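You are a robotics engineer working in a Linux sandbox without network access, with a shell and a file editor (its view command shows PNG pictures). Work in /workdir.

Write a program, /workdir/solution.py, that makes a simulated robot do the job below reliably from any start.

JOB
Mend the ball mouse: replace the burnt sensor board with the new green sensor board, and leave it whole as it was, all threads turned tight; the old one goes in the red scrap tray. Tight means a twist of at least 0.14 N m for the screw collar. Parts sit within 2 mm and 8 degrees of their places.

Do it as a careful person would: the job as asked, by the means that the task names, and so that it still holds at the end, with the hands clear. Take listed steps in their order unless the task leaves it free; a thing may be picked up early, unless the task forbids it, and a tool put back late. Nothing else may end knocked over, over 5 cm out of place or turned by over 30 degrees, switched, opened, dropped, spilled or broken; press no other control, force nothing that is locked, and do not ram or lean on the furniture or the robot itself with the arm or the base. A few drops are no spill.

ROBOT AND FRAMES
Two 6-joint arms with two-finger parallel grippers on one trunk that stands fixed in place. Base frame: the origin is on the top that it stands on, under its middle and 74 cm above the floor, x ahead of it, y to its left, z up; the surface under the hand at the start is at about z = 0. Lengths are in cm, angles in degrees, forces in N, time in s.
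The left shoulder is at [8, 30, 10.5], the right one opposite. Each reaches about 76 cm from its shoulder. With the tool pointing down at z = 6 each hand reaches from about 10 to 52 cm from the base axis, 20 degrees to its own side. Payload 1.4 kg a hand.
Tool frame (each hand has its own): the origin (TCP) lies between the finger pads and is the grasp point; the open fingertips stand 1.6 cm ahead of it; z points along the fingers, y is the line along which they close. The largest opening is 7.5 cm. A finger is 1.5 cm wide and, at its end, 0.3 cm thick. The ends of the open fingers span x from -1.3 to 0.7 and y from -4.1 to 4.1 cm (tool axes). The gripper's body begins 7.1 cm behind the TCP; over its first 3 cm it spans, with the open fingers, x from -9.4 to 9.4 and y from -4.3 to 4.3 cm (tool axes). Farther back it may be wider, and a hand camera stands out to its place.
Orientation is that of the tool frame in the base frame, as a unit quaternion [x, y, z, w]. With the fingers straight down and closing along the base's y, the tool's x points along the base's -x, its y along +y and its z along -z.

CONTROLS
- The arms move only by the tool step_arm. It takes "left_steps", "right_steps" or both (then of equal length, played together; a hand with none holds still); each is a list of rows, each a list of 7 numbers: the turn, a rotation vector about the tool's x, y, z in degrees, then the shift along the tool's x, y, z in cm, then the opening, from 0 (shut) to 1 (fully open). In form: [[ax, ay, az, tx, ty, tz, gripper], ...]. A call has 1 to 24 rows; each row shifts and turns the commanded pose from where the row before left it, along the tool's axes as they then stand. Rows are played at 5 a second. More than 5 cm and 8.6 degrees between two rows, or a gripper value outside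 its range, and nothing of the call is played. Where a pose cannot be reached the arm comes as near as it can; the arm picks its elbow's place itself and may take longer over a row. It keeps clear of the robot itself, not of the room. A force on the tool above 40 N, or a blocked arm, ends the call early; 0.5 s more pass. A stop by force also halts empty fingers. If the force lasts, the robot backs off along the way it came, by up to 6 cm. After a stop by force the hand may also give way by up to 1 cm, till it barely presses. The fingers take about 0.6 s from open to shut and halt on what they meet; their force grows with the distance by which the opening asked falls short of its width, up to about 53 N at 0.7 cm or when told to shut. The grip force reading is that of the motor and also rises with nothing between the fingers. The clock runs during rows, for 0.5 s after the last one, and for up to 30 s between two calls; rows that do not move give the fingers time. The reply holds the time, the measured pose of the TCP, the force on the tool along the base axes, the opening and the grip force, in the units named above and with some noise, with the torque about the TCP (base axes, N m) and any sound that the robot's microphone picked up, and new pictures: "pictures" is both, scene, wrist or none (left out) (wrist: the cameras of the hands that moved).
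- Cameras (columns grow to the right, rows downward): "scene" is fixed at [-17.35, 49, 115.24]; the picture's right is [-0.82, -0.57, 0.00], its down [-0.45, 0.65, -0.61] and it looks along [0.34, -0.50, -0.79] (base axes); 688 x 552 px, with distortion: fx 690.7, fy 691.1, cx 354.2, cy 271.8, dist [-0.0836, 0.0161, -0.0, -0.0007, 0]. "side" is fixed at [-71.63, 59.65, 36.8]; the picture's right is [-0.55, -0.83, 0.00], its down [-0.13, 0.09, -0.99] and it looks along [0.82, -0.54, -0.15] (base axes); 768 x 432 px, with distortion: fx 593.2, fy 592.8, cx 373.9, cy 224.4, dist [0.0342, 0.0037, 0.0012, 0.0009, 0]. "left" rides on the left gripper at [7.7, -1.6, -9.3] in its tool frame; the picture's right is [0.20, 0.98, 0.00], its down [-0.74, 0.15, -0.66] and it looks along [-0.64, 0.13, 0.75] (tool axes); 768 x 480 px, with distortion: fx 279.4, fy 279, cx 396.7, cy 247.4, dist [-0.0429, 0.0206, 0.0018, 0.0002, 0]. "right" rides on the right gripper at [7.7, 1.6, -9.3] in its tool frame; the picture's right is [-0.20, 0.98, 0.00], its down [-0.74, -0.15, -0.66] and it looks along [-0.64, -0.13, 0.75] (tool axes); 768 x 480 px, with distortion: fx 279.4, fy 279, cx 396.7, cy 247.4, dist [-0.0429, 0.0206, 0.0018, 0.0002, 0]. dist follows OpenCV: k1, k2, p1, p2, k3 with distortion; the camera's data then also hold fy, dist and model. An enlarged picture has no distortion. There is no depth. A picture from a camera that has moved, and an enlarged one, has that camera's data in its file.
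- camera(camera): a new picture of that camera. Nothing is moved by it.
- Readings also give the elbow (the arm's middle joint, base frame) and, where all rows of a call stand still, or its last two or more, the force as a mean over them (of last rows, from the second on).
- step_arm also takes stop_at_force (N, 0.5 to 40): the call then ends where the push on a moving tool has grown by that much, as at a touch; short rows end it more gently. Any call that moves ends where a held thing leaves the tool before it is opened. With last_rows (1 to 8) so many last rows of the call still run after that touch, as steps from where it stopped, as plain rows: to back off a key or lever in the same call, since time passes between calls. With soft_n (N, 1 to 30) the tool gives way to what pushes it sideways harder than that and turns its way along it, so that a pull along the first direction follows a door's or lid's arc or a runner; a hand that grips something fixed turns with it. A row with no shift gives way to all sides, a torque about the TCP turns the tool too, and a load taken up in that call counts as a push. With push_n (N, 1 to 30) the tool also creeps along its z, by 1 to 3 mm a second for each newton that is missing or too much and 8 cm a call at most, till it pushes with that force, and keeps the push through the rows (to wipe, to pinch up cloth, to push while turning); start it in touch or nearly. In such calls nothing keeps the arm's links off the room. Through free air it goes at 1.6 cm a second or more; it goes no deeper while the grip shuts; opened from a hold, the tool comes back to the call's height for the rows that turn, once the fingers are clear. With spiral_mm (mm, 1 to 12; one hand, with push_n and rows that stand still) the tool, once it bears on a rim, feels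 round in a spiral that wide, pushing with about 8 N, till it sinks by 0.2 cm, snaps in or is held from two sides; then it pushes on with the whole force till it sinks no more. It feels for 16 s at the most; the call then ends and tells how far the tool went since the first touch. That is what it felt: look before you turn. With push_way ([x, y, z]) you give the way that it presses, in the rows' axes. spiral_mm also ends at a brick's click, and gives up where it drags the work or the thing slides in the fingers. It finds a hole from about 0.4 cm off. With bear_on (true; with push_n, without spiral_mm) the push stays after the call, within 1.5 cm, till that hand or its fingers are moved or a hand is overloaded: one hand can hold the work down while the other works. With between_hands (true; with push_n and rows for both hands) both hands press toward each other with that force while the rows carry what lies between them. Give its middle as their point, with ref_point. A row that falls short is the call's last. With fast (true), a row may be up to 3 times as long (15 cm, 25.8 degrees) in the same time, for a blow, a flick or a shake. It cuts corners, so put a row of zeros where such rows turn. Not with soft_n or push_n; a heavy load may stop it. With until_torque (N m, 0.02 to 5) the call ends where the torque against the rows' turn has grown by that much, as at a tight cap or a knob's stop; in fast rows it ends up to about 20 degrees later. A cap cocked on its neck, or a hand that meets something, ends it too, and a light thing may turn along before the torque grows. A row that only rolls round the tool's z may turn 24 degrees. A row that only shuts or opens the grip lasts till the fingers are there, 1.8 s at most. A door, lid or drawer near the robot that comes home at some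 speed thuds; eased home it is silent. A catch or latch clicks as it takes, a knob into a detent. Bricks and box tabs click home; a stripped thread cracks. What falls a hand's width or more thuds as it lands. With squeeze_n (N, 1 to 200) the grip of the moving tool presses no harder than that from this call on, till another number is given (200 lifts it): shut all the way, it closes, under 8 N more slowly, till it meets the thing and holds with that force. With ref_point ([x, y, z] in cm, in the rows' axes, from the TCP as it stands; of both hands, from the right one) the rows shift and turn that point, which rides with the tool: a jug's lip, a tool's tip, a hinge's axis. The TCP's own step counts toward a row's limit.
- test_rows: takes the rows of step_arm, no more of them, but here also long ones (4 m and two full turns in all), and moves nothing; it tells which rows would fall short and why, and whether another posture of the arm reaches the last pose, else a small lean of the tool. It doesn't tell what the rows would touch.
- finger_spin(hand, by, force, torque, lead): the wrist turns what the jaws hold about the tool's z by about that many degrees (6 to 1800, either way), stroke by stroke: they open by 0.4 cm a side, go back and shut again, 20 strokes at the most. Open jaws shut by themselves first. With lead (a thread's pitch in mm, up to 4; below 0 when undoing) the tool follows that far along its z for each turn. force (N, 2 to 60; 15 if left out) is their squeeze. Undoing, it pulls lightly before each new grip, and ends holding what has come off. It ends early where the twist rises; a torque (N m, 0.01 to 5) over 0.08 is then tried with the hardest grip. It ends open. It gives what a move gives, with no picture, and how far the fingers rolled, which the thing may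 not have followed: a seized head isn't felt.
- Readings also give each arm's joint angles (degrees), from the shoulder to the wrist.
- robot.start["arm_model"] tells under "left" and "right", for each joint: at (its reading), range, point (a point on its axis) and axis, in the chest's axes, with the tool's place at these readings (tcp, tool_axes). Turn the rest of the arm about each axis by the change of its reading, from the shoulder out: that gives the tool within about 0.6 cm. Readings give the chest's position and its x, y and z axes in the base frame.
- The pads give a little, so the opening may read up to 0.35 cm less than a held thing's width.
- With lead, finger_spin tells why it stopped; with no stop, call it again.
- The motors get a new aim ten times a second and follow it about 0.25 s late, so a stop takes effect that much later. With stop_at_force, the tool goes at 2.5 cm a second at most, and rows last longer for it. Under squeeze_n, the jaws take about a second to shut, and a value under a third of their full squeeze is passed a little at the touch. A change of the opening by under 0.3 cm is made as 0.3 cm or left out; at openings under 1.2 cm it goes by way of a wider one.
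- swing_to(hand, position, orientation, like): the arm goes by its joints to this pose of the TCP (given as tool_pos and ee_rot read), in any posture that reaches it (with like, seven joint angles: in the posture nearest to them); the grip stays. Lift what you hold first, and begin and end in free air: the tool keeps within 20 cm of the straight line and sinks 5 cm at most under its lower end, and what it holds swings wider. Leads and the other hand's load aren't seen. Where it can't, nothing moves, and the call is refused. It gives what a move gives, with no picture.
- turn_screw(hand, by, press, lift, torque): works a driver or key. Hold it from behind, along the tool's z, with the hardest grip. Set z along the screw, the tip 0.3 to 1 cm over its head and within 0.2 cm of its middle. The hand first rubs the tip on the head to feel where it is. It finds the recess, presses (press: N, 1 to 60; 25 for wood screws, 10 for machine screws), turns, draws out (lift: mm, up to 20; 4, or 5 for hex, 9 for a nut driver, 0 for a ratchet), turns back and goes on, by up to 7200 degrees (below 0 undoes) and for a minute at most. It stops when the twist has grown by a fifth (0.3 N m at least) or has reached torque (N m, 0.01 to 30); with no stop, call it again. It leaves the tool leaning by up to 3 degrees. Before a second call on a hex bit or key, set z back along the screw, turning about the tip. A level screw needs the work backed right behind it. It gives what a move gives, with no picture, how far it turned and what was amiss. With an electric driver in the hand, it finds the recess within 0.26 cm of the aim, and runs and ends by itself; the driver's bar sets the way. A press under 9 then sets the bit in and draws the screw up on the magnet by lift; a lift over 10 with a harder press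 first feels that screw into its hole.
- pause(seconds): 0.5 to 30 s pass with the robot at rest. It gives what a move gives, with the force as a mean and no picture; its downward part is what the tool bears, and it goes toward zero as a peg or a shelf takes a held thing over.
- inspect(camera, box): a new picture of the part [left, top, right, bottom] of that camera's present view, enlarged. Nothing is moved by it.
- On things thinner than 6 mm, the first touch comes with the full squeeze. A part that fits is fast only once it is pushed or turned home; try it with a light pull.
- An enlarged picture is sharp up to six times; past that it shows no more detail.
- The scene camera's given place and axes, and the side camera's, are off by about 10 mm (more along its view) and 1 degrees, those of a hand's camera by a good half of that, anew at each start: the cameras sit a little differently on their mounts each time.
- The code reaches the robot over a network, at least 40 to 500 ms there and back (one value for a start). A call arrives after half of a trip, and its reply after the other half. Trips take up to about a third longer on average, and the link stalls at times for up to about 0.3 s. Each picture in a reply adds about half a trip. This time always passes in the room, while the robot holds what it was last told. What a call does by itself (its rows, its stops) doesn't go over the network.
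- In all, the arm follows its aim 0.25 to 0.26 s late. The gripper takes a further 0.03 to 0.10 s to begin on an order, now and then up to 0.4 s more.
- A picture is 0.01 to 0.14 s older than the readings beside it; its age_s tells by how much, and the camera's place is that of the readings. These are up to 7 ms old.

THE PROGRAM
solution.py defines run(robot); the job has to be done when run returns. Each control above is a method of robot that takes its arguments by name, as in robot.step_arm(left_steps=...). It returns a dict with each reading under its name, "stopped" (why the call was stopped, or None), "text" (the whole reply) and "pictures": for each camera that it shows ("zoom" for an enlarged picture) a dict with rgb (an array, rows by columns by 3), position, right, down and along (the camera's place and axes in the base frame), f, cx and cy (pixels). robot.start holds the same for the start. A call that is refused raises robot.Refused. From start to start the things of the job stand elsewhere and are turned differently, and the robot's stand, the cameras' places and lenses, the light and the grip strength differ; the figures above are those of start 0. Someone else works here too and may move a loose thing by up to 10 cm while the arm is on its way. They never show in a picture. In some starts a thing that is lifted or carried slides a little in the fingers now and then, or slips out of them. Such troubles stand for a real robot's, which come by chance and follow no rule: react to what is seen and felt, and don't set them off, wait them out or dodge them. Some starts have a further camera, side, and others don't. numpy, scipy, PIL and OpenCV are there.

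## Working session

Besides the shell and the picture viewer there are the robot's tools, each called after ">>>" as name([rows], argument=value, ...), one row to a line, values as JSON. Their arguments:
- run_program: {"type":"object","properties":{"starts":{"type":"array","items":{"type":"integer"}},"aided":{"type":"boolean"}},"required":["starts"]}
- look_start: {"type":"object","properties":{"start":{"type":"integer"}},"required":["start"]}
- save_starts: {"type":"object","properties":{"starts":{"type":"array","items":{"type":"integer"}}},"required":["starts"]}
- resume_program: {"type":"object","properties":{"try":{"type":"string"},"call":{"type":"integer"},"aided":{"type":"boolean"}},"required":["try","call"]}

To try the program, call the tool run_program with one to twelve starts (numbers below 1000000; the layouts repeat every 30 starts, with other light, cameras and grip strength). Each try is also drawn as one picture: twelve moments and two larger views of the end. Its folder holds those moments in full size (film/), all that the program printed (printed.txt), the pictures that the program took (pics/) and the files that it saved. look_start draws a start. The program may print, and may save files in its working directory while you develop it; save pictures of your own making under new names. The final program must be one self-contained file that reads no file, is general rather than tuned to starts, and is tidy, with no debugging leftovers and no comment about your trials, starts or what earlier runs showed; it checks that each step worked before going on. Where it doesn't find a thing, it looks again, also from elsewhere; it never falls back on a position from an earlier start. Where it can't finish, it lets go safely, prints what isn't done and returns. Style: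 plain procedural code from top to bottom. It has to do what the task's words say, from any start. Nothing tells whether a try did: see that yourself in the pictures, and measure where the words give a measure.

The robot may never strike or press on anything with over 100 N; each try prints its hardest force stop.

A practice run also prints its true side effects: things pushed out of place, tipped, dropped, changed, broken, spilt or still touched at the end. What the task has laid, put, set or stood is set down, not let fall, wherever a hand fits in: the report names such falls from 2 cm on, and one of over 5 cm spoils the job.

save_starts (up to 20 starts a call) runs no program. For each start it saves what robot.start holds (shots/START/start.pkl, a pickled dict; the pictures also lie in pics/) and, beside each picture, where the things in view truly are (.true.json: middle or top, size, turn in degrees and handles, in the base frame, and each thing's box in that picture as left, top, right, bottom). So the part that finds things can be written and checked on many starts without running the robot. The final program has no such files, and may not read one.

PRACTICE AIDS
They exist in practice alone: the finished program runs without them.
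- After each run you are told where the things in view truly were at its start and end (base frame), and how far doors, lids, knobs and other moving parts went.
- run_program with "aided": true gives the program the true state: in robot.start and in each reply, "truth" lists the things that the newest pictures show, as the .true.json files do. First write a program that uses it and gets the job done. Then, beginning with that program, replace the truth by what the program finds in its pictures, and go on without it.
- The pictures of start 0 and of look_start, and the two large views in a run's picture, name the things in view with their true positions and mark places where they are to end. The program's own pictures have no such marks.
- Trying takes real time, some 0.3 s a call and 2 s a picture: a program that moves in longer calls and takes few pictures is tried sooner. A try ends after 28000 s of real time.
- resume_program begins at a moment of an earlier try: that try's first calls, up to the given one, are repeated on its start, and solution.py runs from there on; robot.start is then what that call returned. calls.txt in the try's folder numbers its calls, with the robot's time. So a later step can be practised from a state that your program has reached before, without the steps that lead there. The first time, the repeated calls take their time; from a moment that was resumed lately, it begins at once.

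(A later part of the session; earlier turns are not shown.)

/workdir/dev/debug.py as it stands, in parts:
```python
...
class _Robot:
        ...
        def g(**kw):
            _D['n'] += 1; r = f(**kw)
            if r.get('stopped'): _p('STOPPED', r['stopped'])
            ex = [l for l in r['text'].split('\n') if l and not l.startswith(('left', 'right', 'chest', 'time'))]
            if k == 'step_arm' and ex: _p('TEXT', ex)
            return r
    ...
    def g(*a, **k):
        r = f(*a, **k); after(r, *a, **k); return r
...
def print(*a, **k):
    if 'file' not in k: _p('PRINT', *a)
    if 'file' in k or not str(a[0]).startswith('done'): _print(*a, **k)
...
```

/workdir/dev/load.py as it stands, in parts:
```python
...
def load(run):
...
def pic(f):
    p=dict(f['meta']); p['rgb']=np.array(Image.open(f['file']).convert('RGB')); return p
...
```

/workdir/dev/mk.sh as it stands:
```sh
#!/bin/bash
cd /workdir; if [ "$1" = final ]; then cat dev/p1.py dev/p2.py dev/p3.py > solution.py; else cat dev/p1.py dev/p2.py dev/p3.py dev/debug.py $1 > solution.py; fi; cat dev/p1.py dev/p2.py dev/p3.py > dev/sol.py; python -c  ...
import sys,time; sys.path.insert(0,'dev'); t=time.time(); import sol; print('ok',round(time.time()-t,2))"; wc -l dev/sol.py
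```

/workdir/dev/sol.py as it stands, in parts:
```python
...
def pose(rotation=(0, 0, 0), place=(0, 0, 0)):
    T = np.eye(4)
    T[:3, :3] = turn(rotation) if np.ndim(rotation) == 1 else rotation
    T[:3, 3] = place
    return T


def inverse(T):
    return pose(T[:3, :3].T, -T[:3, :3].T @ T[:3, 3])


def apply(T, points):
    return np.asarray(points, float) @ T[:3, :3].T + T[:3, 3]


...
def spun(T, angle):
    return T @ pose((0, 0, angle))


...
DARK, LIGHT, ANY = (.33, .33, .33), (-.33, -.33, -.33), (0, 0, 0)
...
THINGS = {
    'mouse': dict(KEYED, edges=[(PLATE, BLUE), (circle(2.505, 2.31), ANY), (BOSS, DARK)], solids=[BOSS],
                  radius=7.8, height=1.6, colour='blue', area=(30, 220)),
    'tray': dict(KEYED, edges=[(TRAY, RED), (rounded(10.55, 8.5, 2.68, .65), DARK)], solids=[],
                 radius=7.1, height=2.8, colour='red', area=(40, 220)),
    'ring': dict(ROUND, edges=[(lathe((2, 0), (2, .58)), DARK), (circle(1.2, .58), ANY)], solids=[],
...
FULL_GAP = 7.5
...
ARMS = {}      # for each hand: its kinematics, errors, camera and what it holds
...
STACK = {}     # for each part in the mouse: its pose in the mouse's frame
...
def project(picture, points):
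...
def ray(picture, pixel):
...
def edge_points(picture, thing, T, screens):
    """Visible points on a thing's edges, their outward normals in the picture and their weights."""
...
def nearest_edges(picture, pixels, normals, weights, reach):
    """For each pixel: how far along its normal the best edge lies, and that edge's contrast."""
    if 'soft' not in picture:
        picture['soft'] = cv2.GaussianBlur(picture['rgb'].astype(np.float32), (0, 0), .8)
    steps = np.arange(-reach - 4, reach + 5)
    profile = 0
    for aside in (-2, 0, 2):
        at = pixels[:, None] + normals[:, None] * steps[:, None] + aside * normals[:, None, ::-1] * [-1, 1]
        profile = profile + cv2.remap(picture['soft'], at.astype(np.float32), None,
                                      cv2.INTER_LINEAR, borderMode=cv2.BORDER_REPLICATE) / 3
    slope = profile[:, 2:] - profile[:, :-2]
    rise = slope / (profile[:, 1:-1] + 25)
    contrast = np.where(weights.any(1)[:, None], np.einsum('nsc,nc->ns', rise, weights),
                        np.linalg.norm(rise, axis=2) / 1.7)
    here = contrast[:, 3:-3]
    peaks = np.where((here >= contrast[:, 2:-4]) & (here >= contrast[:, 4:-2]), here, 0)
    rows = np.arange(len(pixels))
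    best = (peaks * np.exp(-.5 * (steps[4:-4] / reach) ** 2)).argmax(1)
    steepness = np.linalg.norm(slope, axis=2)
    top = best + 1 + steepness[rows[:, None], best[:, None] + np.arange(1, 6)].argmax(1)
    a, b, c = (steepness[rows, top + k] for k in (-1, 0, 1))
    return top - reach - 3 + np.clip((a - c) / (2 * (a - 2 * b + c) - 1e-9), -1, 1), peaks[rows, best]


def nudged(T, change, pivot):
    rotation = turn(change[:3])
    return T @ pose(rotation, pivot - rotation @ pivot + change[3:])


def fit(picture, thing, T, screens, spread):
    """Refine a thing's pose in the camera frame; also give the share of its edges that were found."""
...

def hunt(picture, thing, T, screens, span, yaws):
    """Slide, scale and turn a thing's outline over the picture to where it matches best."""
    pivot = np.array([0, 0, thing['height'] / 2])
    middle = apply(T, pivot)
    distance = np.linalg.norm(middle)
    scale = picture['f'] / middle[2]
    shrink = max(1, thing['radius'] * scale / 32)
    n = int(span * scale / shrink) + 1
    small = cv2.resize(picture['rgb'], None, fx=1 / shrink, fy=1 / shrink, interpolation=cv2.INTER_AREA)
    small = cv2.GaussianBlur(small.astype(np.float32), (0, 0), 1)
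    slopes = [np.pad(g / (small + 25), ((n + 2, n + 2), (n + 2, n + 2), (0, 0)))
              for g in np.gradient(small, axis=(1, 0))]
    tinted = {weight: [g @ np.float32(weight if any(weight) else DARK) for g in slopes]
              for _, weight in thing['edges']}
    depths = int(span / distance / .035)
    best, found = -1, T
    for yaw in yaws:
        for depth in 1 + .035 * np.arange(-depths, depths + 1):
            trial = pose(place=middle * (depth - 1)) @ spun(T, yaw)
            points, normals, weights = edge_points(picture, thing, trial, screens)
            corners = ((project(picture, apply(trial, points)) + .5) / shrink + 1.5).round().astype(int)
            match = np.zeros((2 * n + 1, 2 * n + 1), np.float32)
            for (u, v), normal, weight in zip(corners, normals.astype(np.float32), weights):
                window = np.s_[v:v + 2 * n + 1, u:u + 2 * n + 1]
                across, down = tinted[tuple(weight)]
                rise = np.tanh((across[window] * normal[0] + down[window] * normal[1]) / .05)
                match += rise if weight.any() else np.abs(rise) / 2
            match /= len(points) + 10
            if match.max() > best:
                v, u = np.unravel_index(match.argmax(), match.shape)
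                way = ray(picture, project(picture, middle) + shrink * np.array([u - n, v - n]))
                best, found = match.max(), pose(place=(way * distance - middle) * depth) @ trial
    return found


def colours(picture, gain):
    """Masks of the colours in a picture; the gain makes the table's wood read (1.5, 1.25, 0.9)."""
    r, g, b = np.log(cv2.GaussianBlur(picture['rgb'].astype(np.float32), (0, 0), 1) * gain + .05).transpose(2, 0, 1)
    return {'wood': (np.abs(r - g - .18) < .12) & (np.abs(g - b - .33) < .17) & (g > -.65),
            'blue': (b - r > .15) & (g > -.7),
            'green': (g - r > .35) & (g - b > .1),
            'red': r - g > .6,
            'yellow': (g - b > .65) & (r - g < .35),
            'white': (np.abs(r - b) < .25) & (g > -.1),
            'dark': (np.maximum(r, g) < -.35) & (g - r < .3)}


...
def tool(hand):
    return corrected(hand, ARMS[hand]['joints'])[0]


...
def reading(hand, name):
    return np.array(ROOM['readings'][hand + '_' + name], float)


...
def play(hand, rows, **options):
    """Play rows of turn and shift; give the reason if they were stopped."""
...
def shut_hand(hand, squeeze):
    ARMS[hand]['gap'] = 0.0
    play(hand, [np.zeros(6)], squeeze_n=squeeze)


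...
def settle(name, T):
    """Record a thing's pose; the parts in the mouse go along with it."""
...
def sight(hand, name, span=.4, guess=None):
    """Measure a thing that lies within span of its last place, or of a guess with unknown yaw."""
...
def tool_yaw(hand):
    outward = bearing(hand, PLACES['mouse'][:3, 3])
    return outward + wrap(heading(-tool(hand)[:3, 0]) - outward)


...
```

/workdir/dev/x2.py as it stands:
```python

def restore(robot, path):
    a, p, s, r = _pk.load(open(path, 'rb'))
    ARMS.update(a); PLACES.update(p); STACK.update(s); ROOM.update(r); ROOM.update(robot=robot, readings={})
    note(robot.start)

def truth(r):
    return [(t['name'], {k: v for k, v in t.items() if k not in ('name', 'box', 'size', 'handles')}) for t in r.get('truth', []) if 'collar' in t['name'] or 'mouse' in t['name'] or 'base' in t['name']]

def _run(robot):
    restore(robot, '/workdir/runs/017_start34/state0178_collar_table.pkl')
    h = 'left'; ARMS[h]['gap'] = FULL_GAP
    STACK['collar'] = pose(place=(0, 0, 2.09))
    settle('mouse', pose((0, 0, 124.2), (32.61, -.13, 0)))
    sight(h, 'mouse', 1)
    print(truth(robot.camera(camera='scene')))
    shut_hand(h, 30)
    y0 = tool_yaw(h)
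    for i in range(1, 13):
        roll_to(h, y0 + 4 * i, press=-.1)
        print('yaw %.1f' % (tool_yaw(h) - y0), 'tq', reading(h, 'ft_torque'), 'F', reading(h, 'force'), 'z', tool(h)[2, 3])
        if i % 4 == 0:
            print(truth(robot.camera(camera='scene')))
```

>>> resume_program(try="017_start34", call=106, aided=true)

```text
start 34: the program ran to its end; ended at 150 s after 18 calls; force stops 0; side effects: tb collar is still touched; picture: runs/018_start34/film.png
truly, at the start (base frame, cm): green sensor board middle [46.2, 22.0, 1.6], turned -64.0 degrees; red ball middle [30.8, 1.0, 6.7], turned -90.0 degrees; screw collar middle [30.8, 1.0, 4.6], turned -90.0 degrees; red scrap tray top [35.1, -19.1, 0.4], turned -89.0 degrees; sensor rest middle [46.2, 22.0, 0.6], turned -64.0 degrees; scrap tray middle [35.1, -19.1, 1.4], turned -89.0 degrees; ball ring middle [28.8, 20.0, 0.3], turned -90.0 degrees; volume knob middle [33.8, 54.5, 0.8], turned -90.0 degrees; leaflet middle [59.0, -5.5, 13.3], turned -101.0 degrees; thumb nut middle [40.8, 58.5, 0.6], turned -90.0 degrees; mouse base middle [30.8, 1.0, 1.9], turned -90.0 degrees; black ball seat middle [26.3, -69.0, 1.1], turned -94.0 degrees
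truly, at the end (base frame, cm): green sensor board middle [46.2, 22.0, 1.6], turned -64.0 degrees; red ball middle [30.0, 0.0, 6.7], turned -43.0 degrees; screw collar middle [30.2, -0.2, 5.3], turned -16.0 degrees; red scrap tray top [35.1, -19.1, 0.4], turned -89.0 degrees; mouse base middle [30.0, 0.0, 1.9], turned -44.0 degrees; scrap tray middle [35.1, -19.1, 1.4], turned -89.0 degrees; ball ring middle [28.8, 20.0, 0.3], turned -90.0 degrees; sensor rest middle [46.2, 22.0, 0.6], turned -64.0 degrees; leaflet middle [59.0, -5.5, 13.3], turned -101.0 degrees; black ball seat middle [26.3, -69.0, 1.1], turned -94.0 degrees; screw vial middle [16.8, -69.0, 2.0], turned -84.0 degrees
[('screw collar', {'centre': [30.2, 0.2, 5.0], 'yaw': -62.0, 'tilt': 0, 'foot_top_z': [2.0, 7.9]}), ('mouse base', {'centre': [30.2, 0.2, 1.9], 'yaw': -56.0, 'tilt': 0, 'foot_top_z': [0.0, 3.8]})]
yaw 2.3 tq [-0.14 -0.04 -0.36] F [-0.5  3.  -1. ] z 4.719781234069091
yaw 6.6 tq [-0.22 -0.15 -0.45] F [-4.3  7.  -3.1] z 4.691249840265712
yaw 12.6 tq [-0.13 -0.15 -0.44] F [-3.1  7.4 -3.4] z 4.6910852650617745
yaw 15.8 tq [ 0.17  0.06 -0.45] F [ 0.   2.3 -2.5] z 4.713846355589148
[('screw collar', {'centre': [30.0, 0.0, 5.0], 'yaw': -47.0, 'tilt': 0, 'foot_top_z': [2.0, 7.9]}), ('mouse base', {'centre': [30.0, 0.0, 1.9], 'yaw': -44.0, 'tilt': 0, 'foot_top_z': [0.0, 3.8]})]
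yaw 22.3 tq [-0.01  0.01  0.  ] F [-1.2  2.  -2. ] z 5.464800832915822
yaw 24.1 tq [ 0.03  0.01 -0.05] F [-1.4  1.1 -1.1] z 5.042689824589051
yaw 28.0 tq [0.11 0.02 0.01] F [ 2.  -3.7  1. ] z 4.9444802588320895
yaw 32.1 tq [ 0.03  0.05 -0.07] F [ 0.7 -1.5  0.9] z 4.962351776344077
[('screw collar', {'centre': [30.1, -0.2, 5.3], 'yaw': -32.0, 'tilt': 0, 'foot_top_z': [2.3, 8.3]}), ('mouse base', {'centre': [30.0, 0.0, 1.9], 'yaw': -44.0, 'tilt': 0, 'foot_top_z': [0.0, 3.8]})]
yaw 35.8 tq [ 0.02  0.04 -0.06] F [-1.5  3.   0.1] z 4.955197764603528
yaw 39.9 tq [ 0.05  0.05 -0.05] F [-2.4  2.5 -0.5] z 4.8962781281642505
yaw 44.5 tq [ 0.    0.03 -0.03] F [-3.2  5.  -0.6] z 4.897659518571207
yaw 47.8 tq [ 0.    0.01 -0.06] F [-2.5  4.2 -0.3] z 4.868168838656387
[('screw collar', {'centre': [30.2, -0.2, 5.3], 'yaw': -16.0, 'tilt': 1, 'foot_top_z': [2.3, 8.3]}), ('mouse base', {'centre': [30.0, 0.0, 1.9], 'yaw': -44.0, 'tilt': 0, 'foot_top_z': [0.0, 3.8]})]
real time 28 cpu 1
```

```bash
cd /workdir && python - <<'EOF'
s=open('dev/x2.py').read()
i=s.index('def _run')
s=s[:i]+'''def _run(robot):
    restore(robot, '/workdir/runs/017_start34/state0178_collar_table.pkl')
    h = 'left'; ARMS[h]['gap'] = FULL_GAP
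    STACK['collar'] = pose(place=(0, 0, 2.09))
    settle('mouse', pose((0, 0, 90.3), (33.3, .31, 0)))
    sight(h, 'mouse', 1)
    def T(): print('   ', [(n[:6], t['centre'], t['yaw']) for n, t in truth(robot.camera(camera='scene'))])
    T()
    shut_hand(h, 30)
    y0 = tool_yaw(h)
    for i in range(1, 17):
        play(h, [[0, 0, -7, 0, 0, 0]] + [np.zeros(6)] * 2)
        print('yaw %.1f' % (tool_yaw(h) - y0), 'tq', reading(h, 'ft_torque'), 'F', reading(h, 'force'), 'z %.2f' % tool(h)[2, 3])
        if i % 4 == 0: T()
        if reading(h, 'ft_torque')[2] < -.3: break
    T()
    for i in range(8):
        play(h, [[0, 0, 0, 0, 0, -.1]] + [np.zeros(6)] * 2)
        print('up', i, 'tq', reading(h, 'ft_torque'), 'F', reading(h, 'force'), 'z %.2f' % tool(h)[2, 3])
    T()
'''
open('dev/x2.py','w').write(s)
EOF
dev/mk.sh dev/x2.py
```

```text
ok 0.48
1259 dev/sol.py
```

>>> resume_program(try="017_start34", call=82, aided=true)

```text
start 34: the program ran to its end; ended at 127 s after 15 calls; force stops 0; side effects: tb collar is still touched; picture: runs/019_start34/film.png
truly, at the start (base frame, cm): green sensor board middle [46.2, 22.0, 1.6], turned -64.0 degrees; red ball middle [30.8, 1.0, 6.7], turned -90.0 degrees; screw collar middle [30.8, 1.0, 4.6], turned -90.0 degrees; red scrap tray top [35.1, -19.1, 0.4], turned -89.0 degrees; sensor rest middle [46.2, 22.0, 0.6], turned -64.0 degrees; scrap tray middle [35.1, -19.1, 1.4], turned -89.0 degrees; ball ring middle [28.8, 20.0, 0.3], turned -90.0 degrees; volume knob middle [33.8, 54.5, 0.8], turned -90.0 degrees; leaflet middle [59.0, -5.5, 13.3], turned -101.0 degrees; thumb nut middle [40.8, 58.5, 0.6], turned -90.0 degrees; mouse base middle [30.8, 1.0, 1.9], turned -90.0 degrees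; black ball seat middle [26.3, -69.0, 1.1], turned -94.0 degrees
truly, at the end (base frame, cm): green sensor board middle [46.2, 22.0, 1.6], turned -64.0 degrees; red ball middle [30.6, 0.8, 6.7], turned -87.0 degrees; screw collar middle [30.5, 0.9, 5.6], turned -91.0 degrees; red scrap tray top [35.1, -19.1, 0.4], turned -89.0 degrees; mouse base middle [30.6, 0.8, 1.9], turned -88.0 degrees; ball ring middle [28.8, 20.0, 0.3], turned -90.0 degrees; scrap tray middle [35.1, -19.1, 1.4], turned -89.0 degrees; sensor rest middle [46.2, 22.0, 0.6], turned -64.0 degrees; leaflet middle [59.0, -5.5, 13.3], turned -101.0 degrees; black ball seat middle [26.3, -69.0, 1.1], turned -94.0 degrees; screw vial middle [16.8, -69.0, 2.0], turned -84.0 degrees
    [('screw ', [30.6, 0.8, 5.0], -98.0), ('mouse ', [30.6, 0.8, 1.9], -88.0)]
yaw 5.5 tq [-0.23 -0.18 -0.27] F [-1.5  3.1  0. ] z 4.70
yaw 11.8 tq [-0.19 -0.12 -0.35] F [-1.3  1.9  0.7] z 4.68
    [('screw ', [30.6, 0.8, 5.0], -92.0), ('mouse ', [30.6, 0.8, 1.9], -88.0)]
up 0 tq [-0.23 -0.14 -0.29] F [-1.3  1.3 -0.2] z 4.68
up 1 tq [ 0.01  0.05 -0.03] F [-1.1  2.7  0. ] z 4.69
up 2 tq [-0.02 -0.02 -0.05] F [-0.7  1.5 -0.8] z 5.00
up 3 tq [-0.04  0.01 -0.03] F [-1.1  0.7 -0.5] z 5.07
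up 4 tq [ 0.    0.02 -0.04] F [-1.3  1.  -1.2] z 5.08
up 5 tq [ 0.02  0.   -0.05] F [-0.3  1.1 -1.2] z 5.08
up 6 tq [-0.04  0.02 -0.04] F [ 0.   0.5 -0.9] z 5.21
up 7 tq [-0.01  0.03 -0.02] F [ 0.1 -0.2 -1.4] z 5.32
    [('screw ', [30.5, 0.9, 5.6], -91.0), ('mouse ', [30.6, 0.8, 1.9], -88.0)]
real time 19 cpu 1
```

```bash
cd /workdir && for s in 30 34 41 50; do echo == $s; grep -E "held cup|sight .* cup|sight .* False" runs/017_start$s/dbg.txt | cut -c1-130; done
```

```text
== 30
[9 7s] sight right ring 2.5 False q 0.36 
[10 7s] sight right ring 2.5 False q 0.29 
[112 156s] sight right collar 0.4 False q 0.39 
[193 228s] sight right cup 0.4 True q 0.91 [-0.11 -0.11  2.32] yaw -0.0 lean 0.3 in mouse
[196 230s] sight right cup 0.4 True q 0.94 [-0.09 -0.03  2.3 ] yaw 0.0 lean 0.3 in mouse
[202 235s] sight right cup 0.4 True q 0.86 [-0.06 -0.01  2.31] yaw 0.0 lean 0.0 in mouse
[204 238s] held cup False q 0.15 [0.1 0.  3.2] up [0. 0.] gap 4.74
[213 244s] held cup False q 0.20 [0.1 0.  3.2] up [0. 0.] gap 4.74
[218 253s] held cup True q 0.93 [-0.09  0.    3.24] up [ 0.56 -0.05] gap 4.74
[236 270s] sight right cup 0.8 True q 0.96 [ 24.02 -23.12   0.04] yaw -119.9 lean 0.8
[409 430s] sight right cup 2.5 True q 0.95 [ 24.04 -23.3    0.05] yaw -119.9 lean 0.8
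[411 431s] sight right cup 0.6 True q 0.98 [ 24.05 -23.32   0.06] yaw -119.9 lean 0.8
[414 434s] sight right cup 0.4 True q 0.85 [ 24.03 -23.22   0.06] yaw -119.9 lean 0.7
[416 436s] held cup True q 0.85 [ 0.13 -0.01  3.14] up [-0.17  0.28] gap 4.74
[418 438s] held cup True q 0.86 [ 0.13 -0.01  3.14] up [-0.17  0.26] gap 4.74
[425 448s] held cup False q 0.22 [ 0.13 -0.01  3.14] up [-0.17  0.26] gap 4.74
[427 450s] held cup False q 0.24 [ 0.13 -0.01  3.14] up [-0.17  0.26] gap 4.74
[463 472s] held cup False q 0.27 [ 0.13 -0.01  3.14] up [-0.17  0.26] gap 4.74
[477 480s] held cup False q 0.31 [ 0.13 -0.01  3.14] up [-0.17  0.26] gap 4.74
[482 485s] sight right cup 0.8 True q 0.91 [ 0.03 -0.    2.3 ] yaw 30.0 lean 0.1 in mouse
[572 562s] sight right collar 0.4 False q 0.31 
== 34
[14 11s] sight right ring 2.5 False q 0.39 
[16 11s] sight right green board 2.5 False q 0.00 
[89 125s] sight left mouse 2.5 False q 0.25 
[90 125s] sight left mouse 4.0 False q 0.19 
[201 232s] sight left ring 2.5 False q 0.25 
[224 252s] sight left cup 0.4 True q 0.96 [-0.01  0.07  2.3 ] yaw -0.0 lean 0.3 in mouse
[227 254s] sight left cup 0.4 True q 0.93 [-0.01  0.07  2.3 ] yaw 0.0 lean 0.3 in mouse
[230 256s] sight left cup 0.4 True q 0.92 [-0.01  0.07  2.3 ] yaw 0.0 lean 0.2 in mouse
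[232 258s] held cup True q 0.94 [0.06 0.   3.07] up [0.26 0.25] gap 4.73
[241 263s] held cup False q 0.20 [0.06 0.   3.07] up [0.26 0.25] gap 4.73
[245 268s] held cup False q 0.14 [0.06 0.   3.07] up [0.26 0.25] gap 4.73
[260 282s] sight left cup 0.8 True q 0.97 [17.11  6.13  0.41] yaw 29.8 lean 0.1
[433 442s] sight left cup 2.5 True q 0.99 [16.9   5.8   0.27] yaw 29.8 lean 0.4
[436 445s] sight left cup 0.6 True q 0.98 [16.94  5.85  0.3 ] yaw 29.8 lean 0.4
[439 447s] sight left cup 0.4 True q 0.94 [16.91  5.77  0.23] yaw 29.8 lean 0.3
[441 449s] held cup True q 0.93 [0.11 0.02 3.18] up [ 0.13 -0.34] gap 4.73
[443 450s] held cup True q 0.93 [0.11 0.02 3.18] up [ 0.12 -0.33] gap 4.73
[449 456s] held cup False q 0.20 [0.11 0.02 3.18] up [ 0.12 -0.33] gap 4.73
[454 461s] held cup True q 0.94 [0.11 0.02 3.17] up [ 0.13 -0.32] gap 4.73
[476 473s] held cup True q 0.16 [ 0.35 -0.04  3.  ] up [-1.39 -0.45] gap 4.73
[481 477s] sight left cup 0.8 True q 0.83 [ 0.05 -0.05  2.28] yaw 0.0 lean 0.3 in mouse
== 41
[219 280s] sight right cup 0.4 True q 0.91 [ 0.04 -0.03  2.34] yaw 0.0 lean 0.7 in mouse
[223 283s] sight right cup 0.4 True q 0.86 [0.   0.   2.29] yaw 0.0 lean 0.1 in mouse
[227 286s] sight right cup 0.4 True q 0.92 [0.02 0.01 2.3 ] yaw 0.0 lean 0.2 in mouse
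[229 289s] held cup True q 0.83 [0.36 0.03 2.89] up [-0.56 -0.38] gap 4.74
[238 295s] held cup True q 0.93 [ 0.3  -0.    2.94] up [-0.15  0.03] gap 4.74
[243 304s] held cup False q 0.26 [ 0.3  -0.    2.94] up [-0.15  0.03] gap 4.74
[256 318s] sight right cup 0.8 True q 0.95 [17.85 -8.24  0.04] yaw -59.8 lean 3.0
[453 531s] sight right cup 2.5 True q 0.95 [18.61 -7.81  0.19] yaw -59.8 lean 0.5
[455 534s] sight right cup 0.6 True q 0.94 [18.6  -7.74  0.21] yaw -59.8 lean 0.4
[460 538s] sight right cup 0.4 True q 0.98 [18.65 -7.77  0.18] yaw -59.8 lean 0.5
[462 541s] held cup True q 0.94 [0.09 0.01 3.33] up [ 0.08 -0.09] gap 4.74
[464 542s] held cup True q 0.94 [0.1  0.   3.33] up [ 0.01 -0.08] gap 4.74
[470 548s] held cup True q 0.93 [0.11 0.01 3.32] up [-0.04 -0.08] gap 4.74
[473 551s] held cup False q 0.25 [0.11 0.01 3.32] up [-0.04 -0.08] gap 4.74
[497 567s] held cup False q 0.18 [0.11 0.01 3.32] up [-0.04 -0.08] gap 4.74
[502 572s] sight right cup 0.8 True q 0.91 [0.04 0.03 2.28] yaw -150.0 lean 0.1 in mouse
== 50
[9 6s] sight right ring 2.5 False q 0.21 
[10 6s] sight right ring 2.5 False q 0.39 
[16 10s] sight right ring 2.5 False q 0.16 
[206 229s] sight right cup 0.4 True q 0.94 [-0.06  0.03  2.29] yaw 0.0 lean 0.3 in mouse
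[210 232s] sight right cup 0.4 True q 0.94 [-0.05 -0.    2.28] yaw 0.0 lean 0.1 in mouse
[218 237s] sight right cup 0.4 True q 0.88 [-0.1  -0.05  2.29] yaw -0.0 lean 0.1 in mouse
[220 239s] held cup False q 0.31 [0.1 0.  3.2] up [0. 0.] gap 4.76
[229 244s] held cup False q 0.23 [0.1 0.  3.2] up [0. 0.] gap 4.76
[234 255s] held cup False q 0.27 [0.1 0.  3.2] up [0. 0.] gap 4.76
[249 270s] sight right cup 0.8 True q 0.95 [ 26.   -37.05  -0.23] yaw -179.9 lean 2.0
[460 439s] sight right cup 2.5 True q 0.98 [ 25.72 -37.2   -0.2 ] yaw -179.9 lean 2.2
[462 441s] sight right cup 0.6 True q 0.95 [ 25.74 -37.17  -0.21] yaw -179.9 lean 2.3
[468 445s] sight right cup 0.4 True q 0.95 [ 25.77 -37.06  -0.18] yaw -179.9 lean 2.3
[470 447s] held cup True q 0.93 [ 0.31 -0.    3.22] up [-0.21  0.06] gap 4.76
[472 448s] held cup False q 0.25 [ 0.31 -0.    3.22] up [-0.21  0.06] gap 4.76
[478 456s] held cup True q 0.95 [0.31 0.   3.22] up [-0.22  0.06] gap 4.76
[480 458s] held cup True q 0.94 [0.31 0.   3.22] up [-0.22  0.05] gap 4.76
[496 465s] held cup True q 0.76 [0.39 0.04 3.16] up [-0.66 -0.28] gap 4.76
[501 468s] sight right cup 0.8 True q 0.97 [-0.07 -0.1   2.31] yaw 150.0 lean 0.2 in mouse
[549 518s] sight right collar 2.5 False q 0.05 
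[550 518s] sight right collar 4.0 False q 0.15 
```

```bash
cd /workdir && cat > dev/t20.py <<'EOF'
from load import *
import sol as S
for run in ('017_start30','017_start34','017_start41','017_start50'):
    F=load(run)
    import re
    log=open('/workdir/runs/%s/dbg.txt'%run).read()
    held=[int(m.group(1)) for m in re.finditer(r'\[(\d+) \d+s\] held cup',log)]
    byn={}
    for f in F:
        if f['name']=='cup' and f['n'] in held: byn.setdefault(f['n'],[]).append(f)
    good=[(n,max(fs,key=lambda f:f['q'])) for n,fs in byn.items() if max(f['q'] for f in fs)>.8]
    for n,fs in byn.items():
        f=fs[0]
        if not good: continue
        ref=min(good,key=lambda g:abs(g[0]-n))[1]['T1']
        p=pic(f); th=S.THINGS['cup']
        out=[]
        for d in ([0,0,0],[.2,0,0],[0,0,.2],[-.2,0,-.2],[0,0,.5]):
            T,q=S.fit(p,th,ref@S.pose(place=d),f['screens'],(3,3,.1,.5,.5,.5))
            out.append('%.2f/%.2f'%(q,np.linalg.norm((T-ref)[:3,3])))
        print(run,n,'hunt q',['%.2f'%x['q'] for x in fs],'hunt off',(S.inverse(ref)@fs[0]['T0'])[:3,3],out)
EOF
cd dev && python t20.py | cut -c1-200
```

```text
017_start30 204 hunt q ['0.41', '0.35', '0.41', '0.25', '0.15'] hunt off [ 0.16  0.21 -0.69] ['0.87/0.01', '0.87/0.01', '0.87/0.01', '0.87/0.01', '0.26/0.43']
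017_start30 213 hunt q ['0.31', '0.29', '0.33', '0.26', '0.20'] hunt off [ 0.16  0.21 -0.69] ['0.91/0.01', '0.91/0.01', '0.91/0.01', '0.91/0.01', '0.20/0.45']
017_start30 218 hunt q ['0.93'] hunt off [-0.05 -0.12  0.08] ['0.93/0.00', '0.93/0.00', '0.93/0.00', '0.93/0.00', '0.19/0.65']
017_start30 416 hunt q ['0.85'] hunt off [ 0.14  0.09 -0.5 ] ['0.85/0.00', '0.85/0.00', '0.85/0.00', '0.85/0.00', '0.22/0.60']
017_start30 418 hunt q ['0.86'] hunt off [ 0.12  0.07 -0.43] ['0.86/0.00', '0.86/0.00', '0.86/0.00', '0.86/0.00', '0.23/0.78']
017_start30 425 hunt q ['0.27', '0.24', '0.32', '0.26', '0.22'] hunt off [ 0.29  0.16 -0.82] ['0.89/0.01', '0.89/0.01', '0.89/0.01', '0.89/0.01', '0.26/0.80']
017_start30 427 hunt q ['0.29', '0.25', '0.33', '0.25', '0.24'] hunt off [ 0.29  0.16 -0.82] ['0.91/0.01', '0.91/0.01', '0.91/0.01', '0.91/0.01', '0.22/0.57']
017_start30 463 hunt q ['0.28', '0.28', '0.34', '0.30', '0.27'] hunt off [ 0.29  0.16 -0.82] ['0.91/0.01', '0.91/0.01', '0.91/0.01', '0.91/0.01', '0.34/0.08']
017_start30 477 hunt q ['0.35', '0.34', '0.37', '0.30', '0.31'] hunt off [ 0.29  0.16 -0.82] ['0.88/0.01', '0.88/0.01', '0.88/0.01', '0.88/0.01', '0.30/0.61']
017_start34 232 hunt q ['0.94'] hunt off [-0.18  0.17  0.28] ['0.94/0.00', '0.93/0.00', '0.94/0.00', '0.93/0.00', '0.22/1.07']
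017_start34 241 hunt q ['0.30', '0.28', '0.30', '0.17', '0.20'] hunt off [ 0.32 -0.28 -0.82] ['0.97/0.00', '0.97/0.00', '0.97/0.00', '0.97/0.00', '0.20/1.03']
017_start34 245 hunt q ['0.28', '0.23', '0.26', '0.19', '0.14'] hunt off [ 0.32 -0.28 -0.82] ['0.87/0.00', '0.87/0.00', '0.87/0.00', '0.87/0.00', '0.25/1.07']
017_start34 441 hunt q ['0.93'] hunt off [-0.27  0.12  0.34] ['0.93/0.00', '0.93/0.00', '0.93/0.00', '0.93/0.00', '0.21/0.79']
017_start34 443 hunt q ['0.93'] hunt off [-0.21  0.1   0.41] ['0.93/0.00', '0.93/0.00', '0.93/0.00', '0.93/0.00', '0.24/1.10']
017_start34 449 hunt q ['0.30', '0.25', '0.27', '0.17', '0.20'] hunt off [ 0.31 -0.28 -0.83] ['0.97/0.00', '0.96/0.00', '0.96/0.00', '0.96/0.00', '0.23/1.09']
017_start34 454 hunt q ['0.94'] hunt off [-0.21  0.1   0.4 ] ['0.94/0.00', '0.94/0.00', '0.94/0.00', '0.94/0.00', '0.21/1.05']
017_start34 476 hunt q ['0.68', '0.31', '0.33', '0.26', '0.16'] hunt off [-0.25  0.14  0.36] ['0.68/0.30', '0.68/0.30', '0.68/0.30', '0.68/0.30', '0.23/1.08']
017_start41 229 hunt q ['0.83'] hunt off [-0.16  0.01 -0.4 ] ['0.83/0.00', '0.83/0.00', '0.83/0.00', '0.83/0.00', '0.66/0.07']
017_start41 238 hunt q ['0.93'] hunt off [-0.34 -0.17 -0.81] ['0.92/0.00', '0.92/0.00', '0.92/0.00', '0.92/0.00', '0.21/0.78']
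017_start41 243 hunt q ['0.25', '0.27', '0.26', '0.23', '0.26'] hunt off [-0.29 -0.13 -0.95] ['0.96/0.17', '0.96/0.17', '0.96/0.17', '0.96/0.17', '0.20/0.62']
017_start41 462 hunt q ['0.94'] hunt off [0.12 0.05 0.04] ['0.94/0.00', '0.94/0.00', '0.94/0.00', '0.94/0.00', '0.93/0.00']
017_start41 464 hunt q ['0.94'] hunt off [-0.43 -0.18 -0.89] ['0.94/0.00', '0.94/0.00', '0.94/0.00', '0.94/0.00', '0.24/0.63']
017_start41 470 hunt q ['0.93'] hunt off [0.24 0.02 0.44] ['0.93/0.00', '0.93/0.00', '0.93/0.00', '0.93/0.00', '0.75/0.01']
017_start41 473 hunt q ['0.29', '0.27', '0.34', '0.19', '0.25'] hunt off [-0.36 -0.15 -0.93] ['0.94/0.00', '0.95/0.00', '0.95/0.00', '0.95/0.00', '0.21/1.02']
017_start41 497 hunt q ['0.37', '0.25', '0.32', '0.22', '0.18'] hunt off [-0.3  -0.13 -0.98] ['0.72/0.26', '0.72/0.26', '0.73/0.26', '0.92/0.00', '0.24/1.12']
017_start50 220 hunt q ['0.30', '0.30', '0.38', '0.31', '0.31'] hunt off [ 0.27  0.39 -0.95] ['0.91/0.11', '0.91/0.11', '0.91/0.11', '0.91/0.11', '0.91/0.11']
017_start50 229 hunt q ['0.28', '0.24', '0.33', '0.28', '0.23'] hunt off [ 0.32  0.43 -0.9 ] ['0.97/0.10', '0.97/0.10', '0.97/0.10', '0.97/0.10', '0.94/0.10']
017_start50 234 hunt q ['0.25', '0.22', '0.26', '0.20', '0.27'] hunt off [ 0.32  0.43 -0.9 ] ['0.95/0.11', '0.95/0.11', '0.96/0.11', '0.95/0.11', '0.20/0.74']
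017_start50 470 hunt q ['0.93'] hunt off [ 0.15  0.12 -0.58] ['0.93/0.00', '0.93/0.00', '0.93/0.00', '0.93/0.00', '0.22/0.79']
017_start50 472 hunt q ['0.33', '0.23', '0.33', '0.22', '0.25'] hunt off [ 0.29  0.33 -0.82] ['0.96/0.00', '0.96/0.00', '0.96/0.00', '0.96/0.00', '0.19/0.81']
017_start50 478 hunt q ['0.95'] hunt off [ 0.1   0.12 -0.46] ['0.95/0.00', '0.95/0.00', '0.95/0.00', '0.95/0.00', '0.20/0.94']
017_start50 480 hunt q ['0.94'] hunt off [ 0.1   0.12 -0.46] ['0.94/0.00', '0.95/0.00', '0.94/0.00', '0.94/0.00', '0.23/0.89']
017_start50 496 hunt q ['0.76'] hunt off [ 0.1   0.12 -0.46] ['0.77/0.10', '0.76/0.11', '0.77/0.03', '0.79/0.01', '0.26/0.40']
```

```bash
cd /workdir && cp dev/sol.py dev/sol_old.py && python - <<'EOF'
s=open('dev/p1.py').read()
a=s.index('def hunt(')
b=s.index('def colours(')
new='''def hunt(picture, thing, T, screens, span, yaws):
    """Slide and turn a thing's outline over the picture; give the best match at each distance."""
    pivot = np.array([0, 0, thing['height'] / 2])
    middle = apply(T, pivot)
    distance = np.linalg.norm(middle)
    scale = picture['f'] / middle[2]
    shrink = max(1, thing['radius'] * scale / 32)
    n = int(span * scale / shrink) + 1
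    small = cv2.resize(picture['rgb'], None, fx=1 / shrink, fy=1 / shrink, interpolation=cv2.INTER_AREA)
    small = cv2.GaussianBlur(small.astype(np.float32), (0, 0), 1)
    slopes = [np.pad(g / (small + 25), ((n + 2, n + 2), (n + 2, n + 2), (0, 0)))
              for g in np.gradient(small, axis=(1, 0))]
    tinted = {weight: [g @ np.float32(weight if any(weight) else DARK) for g in slopes]
              for _, weight in thing['edges']}

    def slide(depth, yaw):
        trial = pose(place=middle * (depth - 1)) @ spun(T, yaw)
        points, normals, weights = edge_points(picture, thing, trial, screens)
        corners = ((project(picture, apply(trial, points)) + .5) / shrink + 1.5).round().astype(int)
        match = np.zeros((2 * n + 1, 2 * n + 1), np.float32)
        for (u, v), normal, weight in zip(corners, normals.astype(np.float32), weights):
            window = np.s_[v:v + 2 * n + 1, u:u + 2 * n + 1]
            across, down = tinted[tuple(weight)]
            rise = np.tanh((across[window] * normal[0] + down[window] * normal[1]) / .05)
            match += rise if weight.any() else np.abs(rise) / 2
        v, u = np.unravel_index(match.argmax(), match.shape)
        way = ray(picture, project(picture, middle) + shrink * np.array([u - n, v - n]))
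        return pose(place=(way * distance - middle) * depth) @ trial, match.max() / (len(points) + 10)

    steps = round(span / distance / .035)
    return [best(slide(depth, yaw) for yaw in yaws) for depth in 1 + .035 * np.arange(-steps, steps + 1)]


def measure(picture, thing, T, screens, span, yaws, spread):
    """The best fit of a thing, begun at its expected pose and at the likeliest matches round it."""
    matches = sorted(hunt(picture, thing, T, screens, span, yaws), key=lambda match: -match[1])
    return best(fit(picture, thing, start, screens, spread) for start, _ in [(T, 0)] + matches[:7])


'''
s=s[:a]+new+s[b:]
s=s.replace('''def nudged(T, change, pivot):''','''def best(results):
    """Of pairs of a pose and its quality, the one with the highest quality."""
    return max(results, key=lambda result: result[1])


def nudged(T, change, pivot):''')
s=s.replace('''    best = (peaks * np.exp(-.5 * (steps[4:-4] / reach) ** 2)).argmax(1)
    steepness = np.linalg.norm(slope, axis=2)
    top = best + 1 + steepness[rows[:, None], best[:, None] + np.arange(1, 6)].argmax(1)
    a, b, c = (steepness[rows, top + k] for k in (-1, 0, 1))
    return top - reach - 3 + np.clip((a - c) / (2 * (a - 2 * b + c) - 1e-9), -1, 1), peaks[rows, best]''','''    peak = (peaks * np.exp(-.5 * (steps[4:-4] / reach) ** 2)).argmax(1)
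    steepness = np.linalg.norm(slope, axis=2)
    top = peak + 1 + steepness[rows[:, None], peak[:, None] + np.arange(1, 6)].argmax(1)
    a, b, c = (steepness[rows, top + k] for k in (-1, 0, 1))
    return top - reach - 3 + np.clip((a - c) / (2 * (a - 2 * b + c) - 1e-9), -1, 1), peaks[rows, peak]''')
open('dev/p1.py','w').write(s)
EOF
dev/mk.sh; cat > dev/t21.py <<'EOF'
from load import *
import sol as S, sol_old as O, time, collections
from multiprocessing import Pool
def job(run):
    rng=np.random.default_rng(0); F=load(run); res=[]
    for f in F:
        if f['name'] in ('fingers',) or f['q']<.8: continue
        if f['name']=='mouse' and rng.random()<.85: continue
        p=pic(f); th=S.THINGS[f['name']]; ref=f['T1']
        span=.5
        d=rng.uniform(-.3,.3,3); T=ref@S.pose(np.r_[rng.normal(0,.5,2)*(f['name']!='ball'),0],d); sp=(*th['turns'],1,1,1)
        t=time.process_time(); To,qo=O.fit(p,th,O.hunt(p,th,T,f['screens'],span,[0]),f['screens'],sp); t1=time.process_time()
        Tn,qn=S.measure(p,th,T,f['screens'],span,[0],sp); t2=time.process_time()
        res.append((f['name'],np.linalg.norm((To-ref)[:3,3]),np.linalg.norm((Tn-ref)[:3,3]),qo,qn,t1-t,t2-t1))
    return res
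if __name__=='__main__':
    R=sum(Pool(4).map(job,['017_start30','017_start34','017_start41','017_start50']),[])
    for n in S.THINGS:
        a=np.array([r[1:] for r in R if r[0]==n])
        if len(a): print('%-12s n %3d old bad %.2f new bad %.2f (accepted bad %.2f %.2f) med %.3f %.3f time %.3f %.3f'%(n,len(a),(a[:,0]>.12).mean(),(a[:,1]>.12).mean(),((a[:,0]>.12)&(a[:,2]>.55)).mean(),((a[:,1]>.12)&(a[:,3]>.55)).mean(),np.median(a[:,0]),np.median(a[:,1]),a[:,4].mean(),a[:,5].mean()))
EOF
cd dev && nproc && OMP_NUM_THREADS=1 python t21.py
```

```text
ok 0.34
1268 dev/sol.py
2
mouse        n  71 old bad 0.08 new bad 0.04 (accepted bad 0.00 0.00) med 0.004 0.003 time 0.026 0.082
tray         n  15 old bad 0.00 new bad 0.00 (accepted bad 0.00 0.00) med 0.001 0.001 time 0.026 0.070
ring         n  15 old bad 0.00 new bad 0.00 (accepted bad 0.00 0.00) med 0.001 0.001 time 0.024 0.059
burnt board  n  28 old bad 0.00 new bad 0.00 (accepted bad 0.00 0.00) med 0.000 0.000 time 0.029 0.077
green board  n  42 old bad 0.00 new bad 0.00 (accepted bad 0.00 0.00) med 0.000 0.000 time 0.037 0.089
lens         n  64 old bad 0.00 new bad 0.00 (accepted bad 0.00 0.00) med 0.001 0.001 time 0.025 0.060
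cup          n  47 old bad 0.00 new bad 0.00 (accepted bad 0.00 0.00) med 0.000 0.000 time 0.040 0.110
ball         n  35 old bad 0.00 new bad 0.00 (accepted bad 0.00 0.00) med 0.003 0.003 time 0.034 0.062
collar       n  83 old bad 0.00 new bad 0.00 (accepted bad 0.00 0.00) med 0.000 0.000 time 0.037 0.091
```

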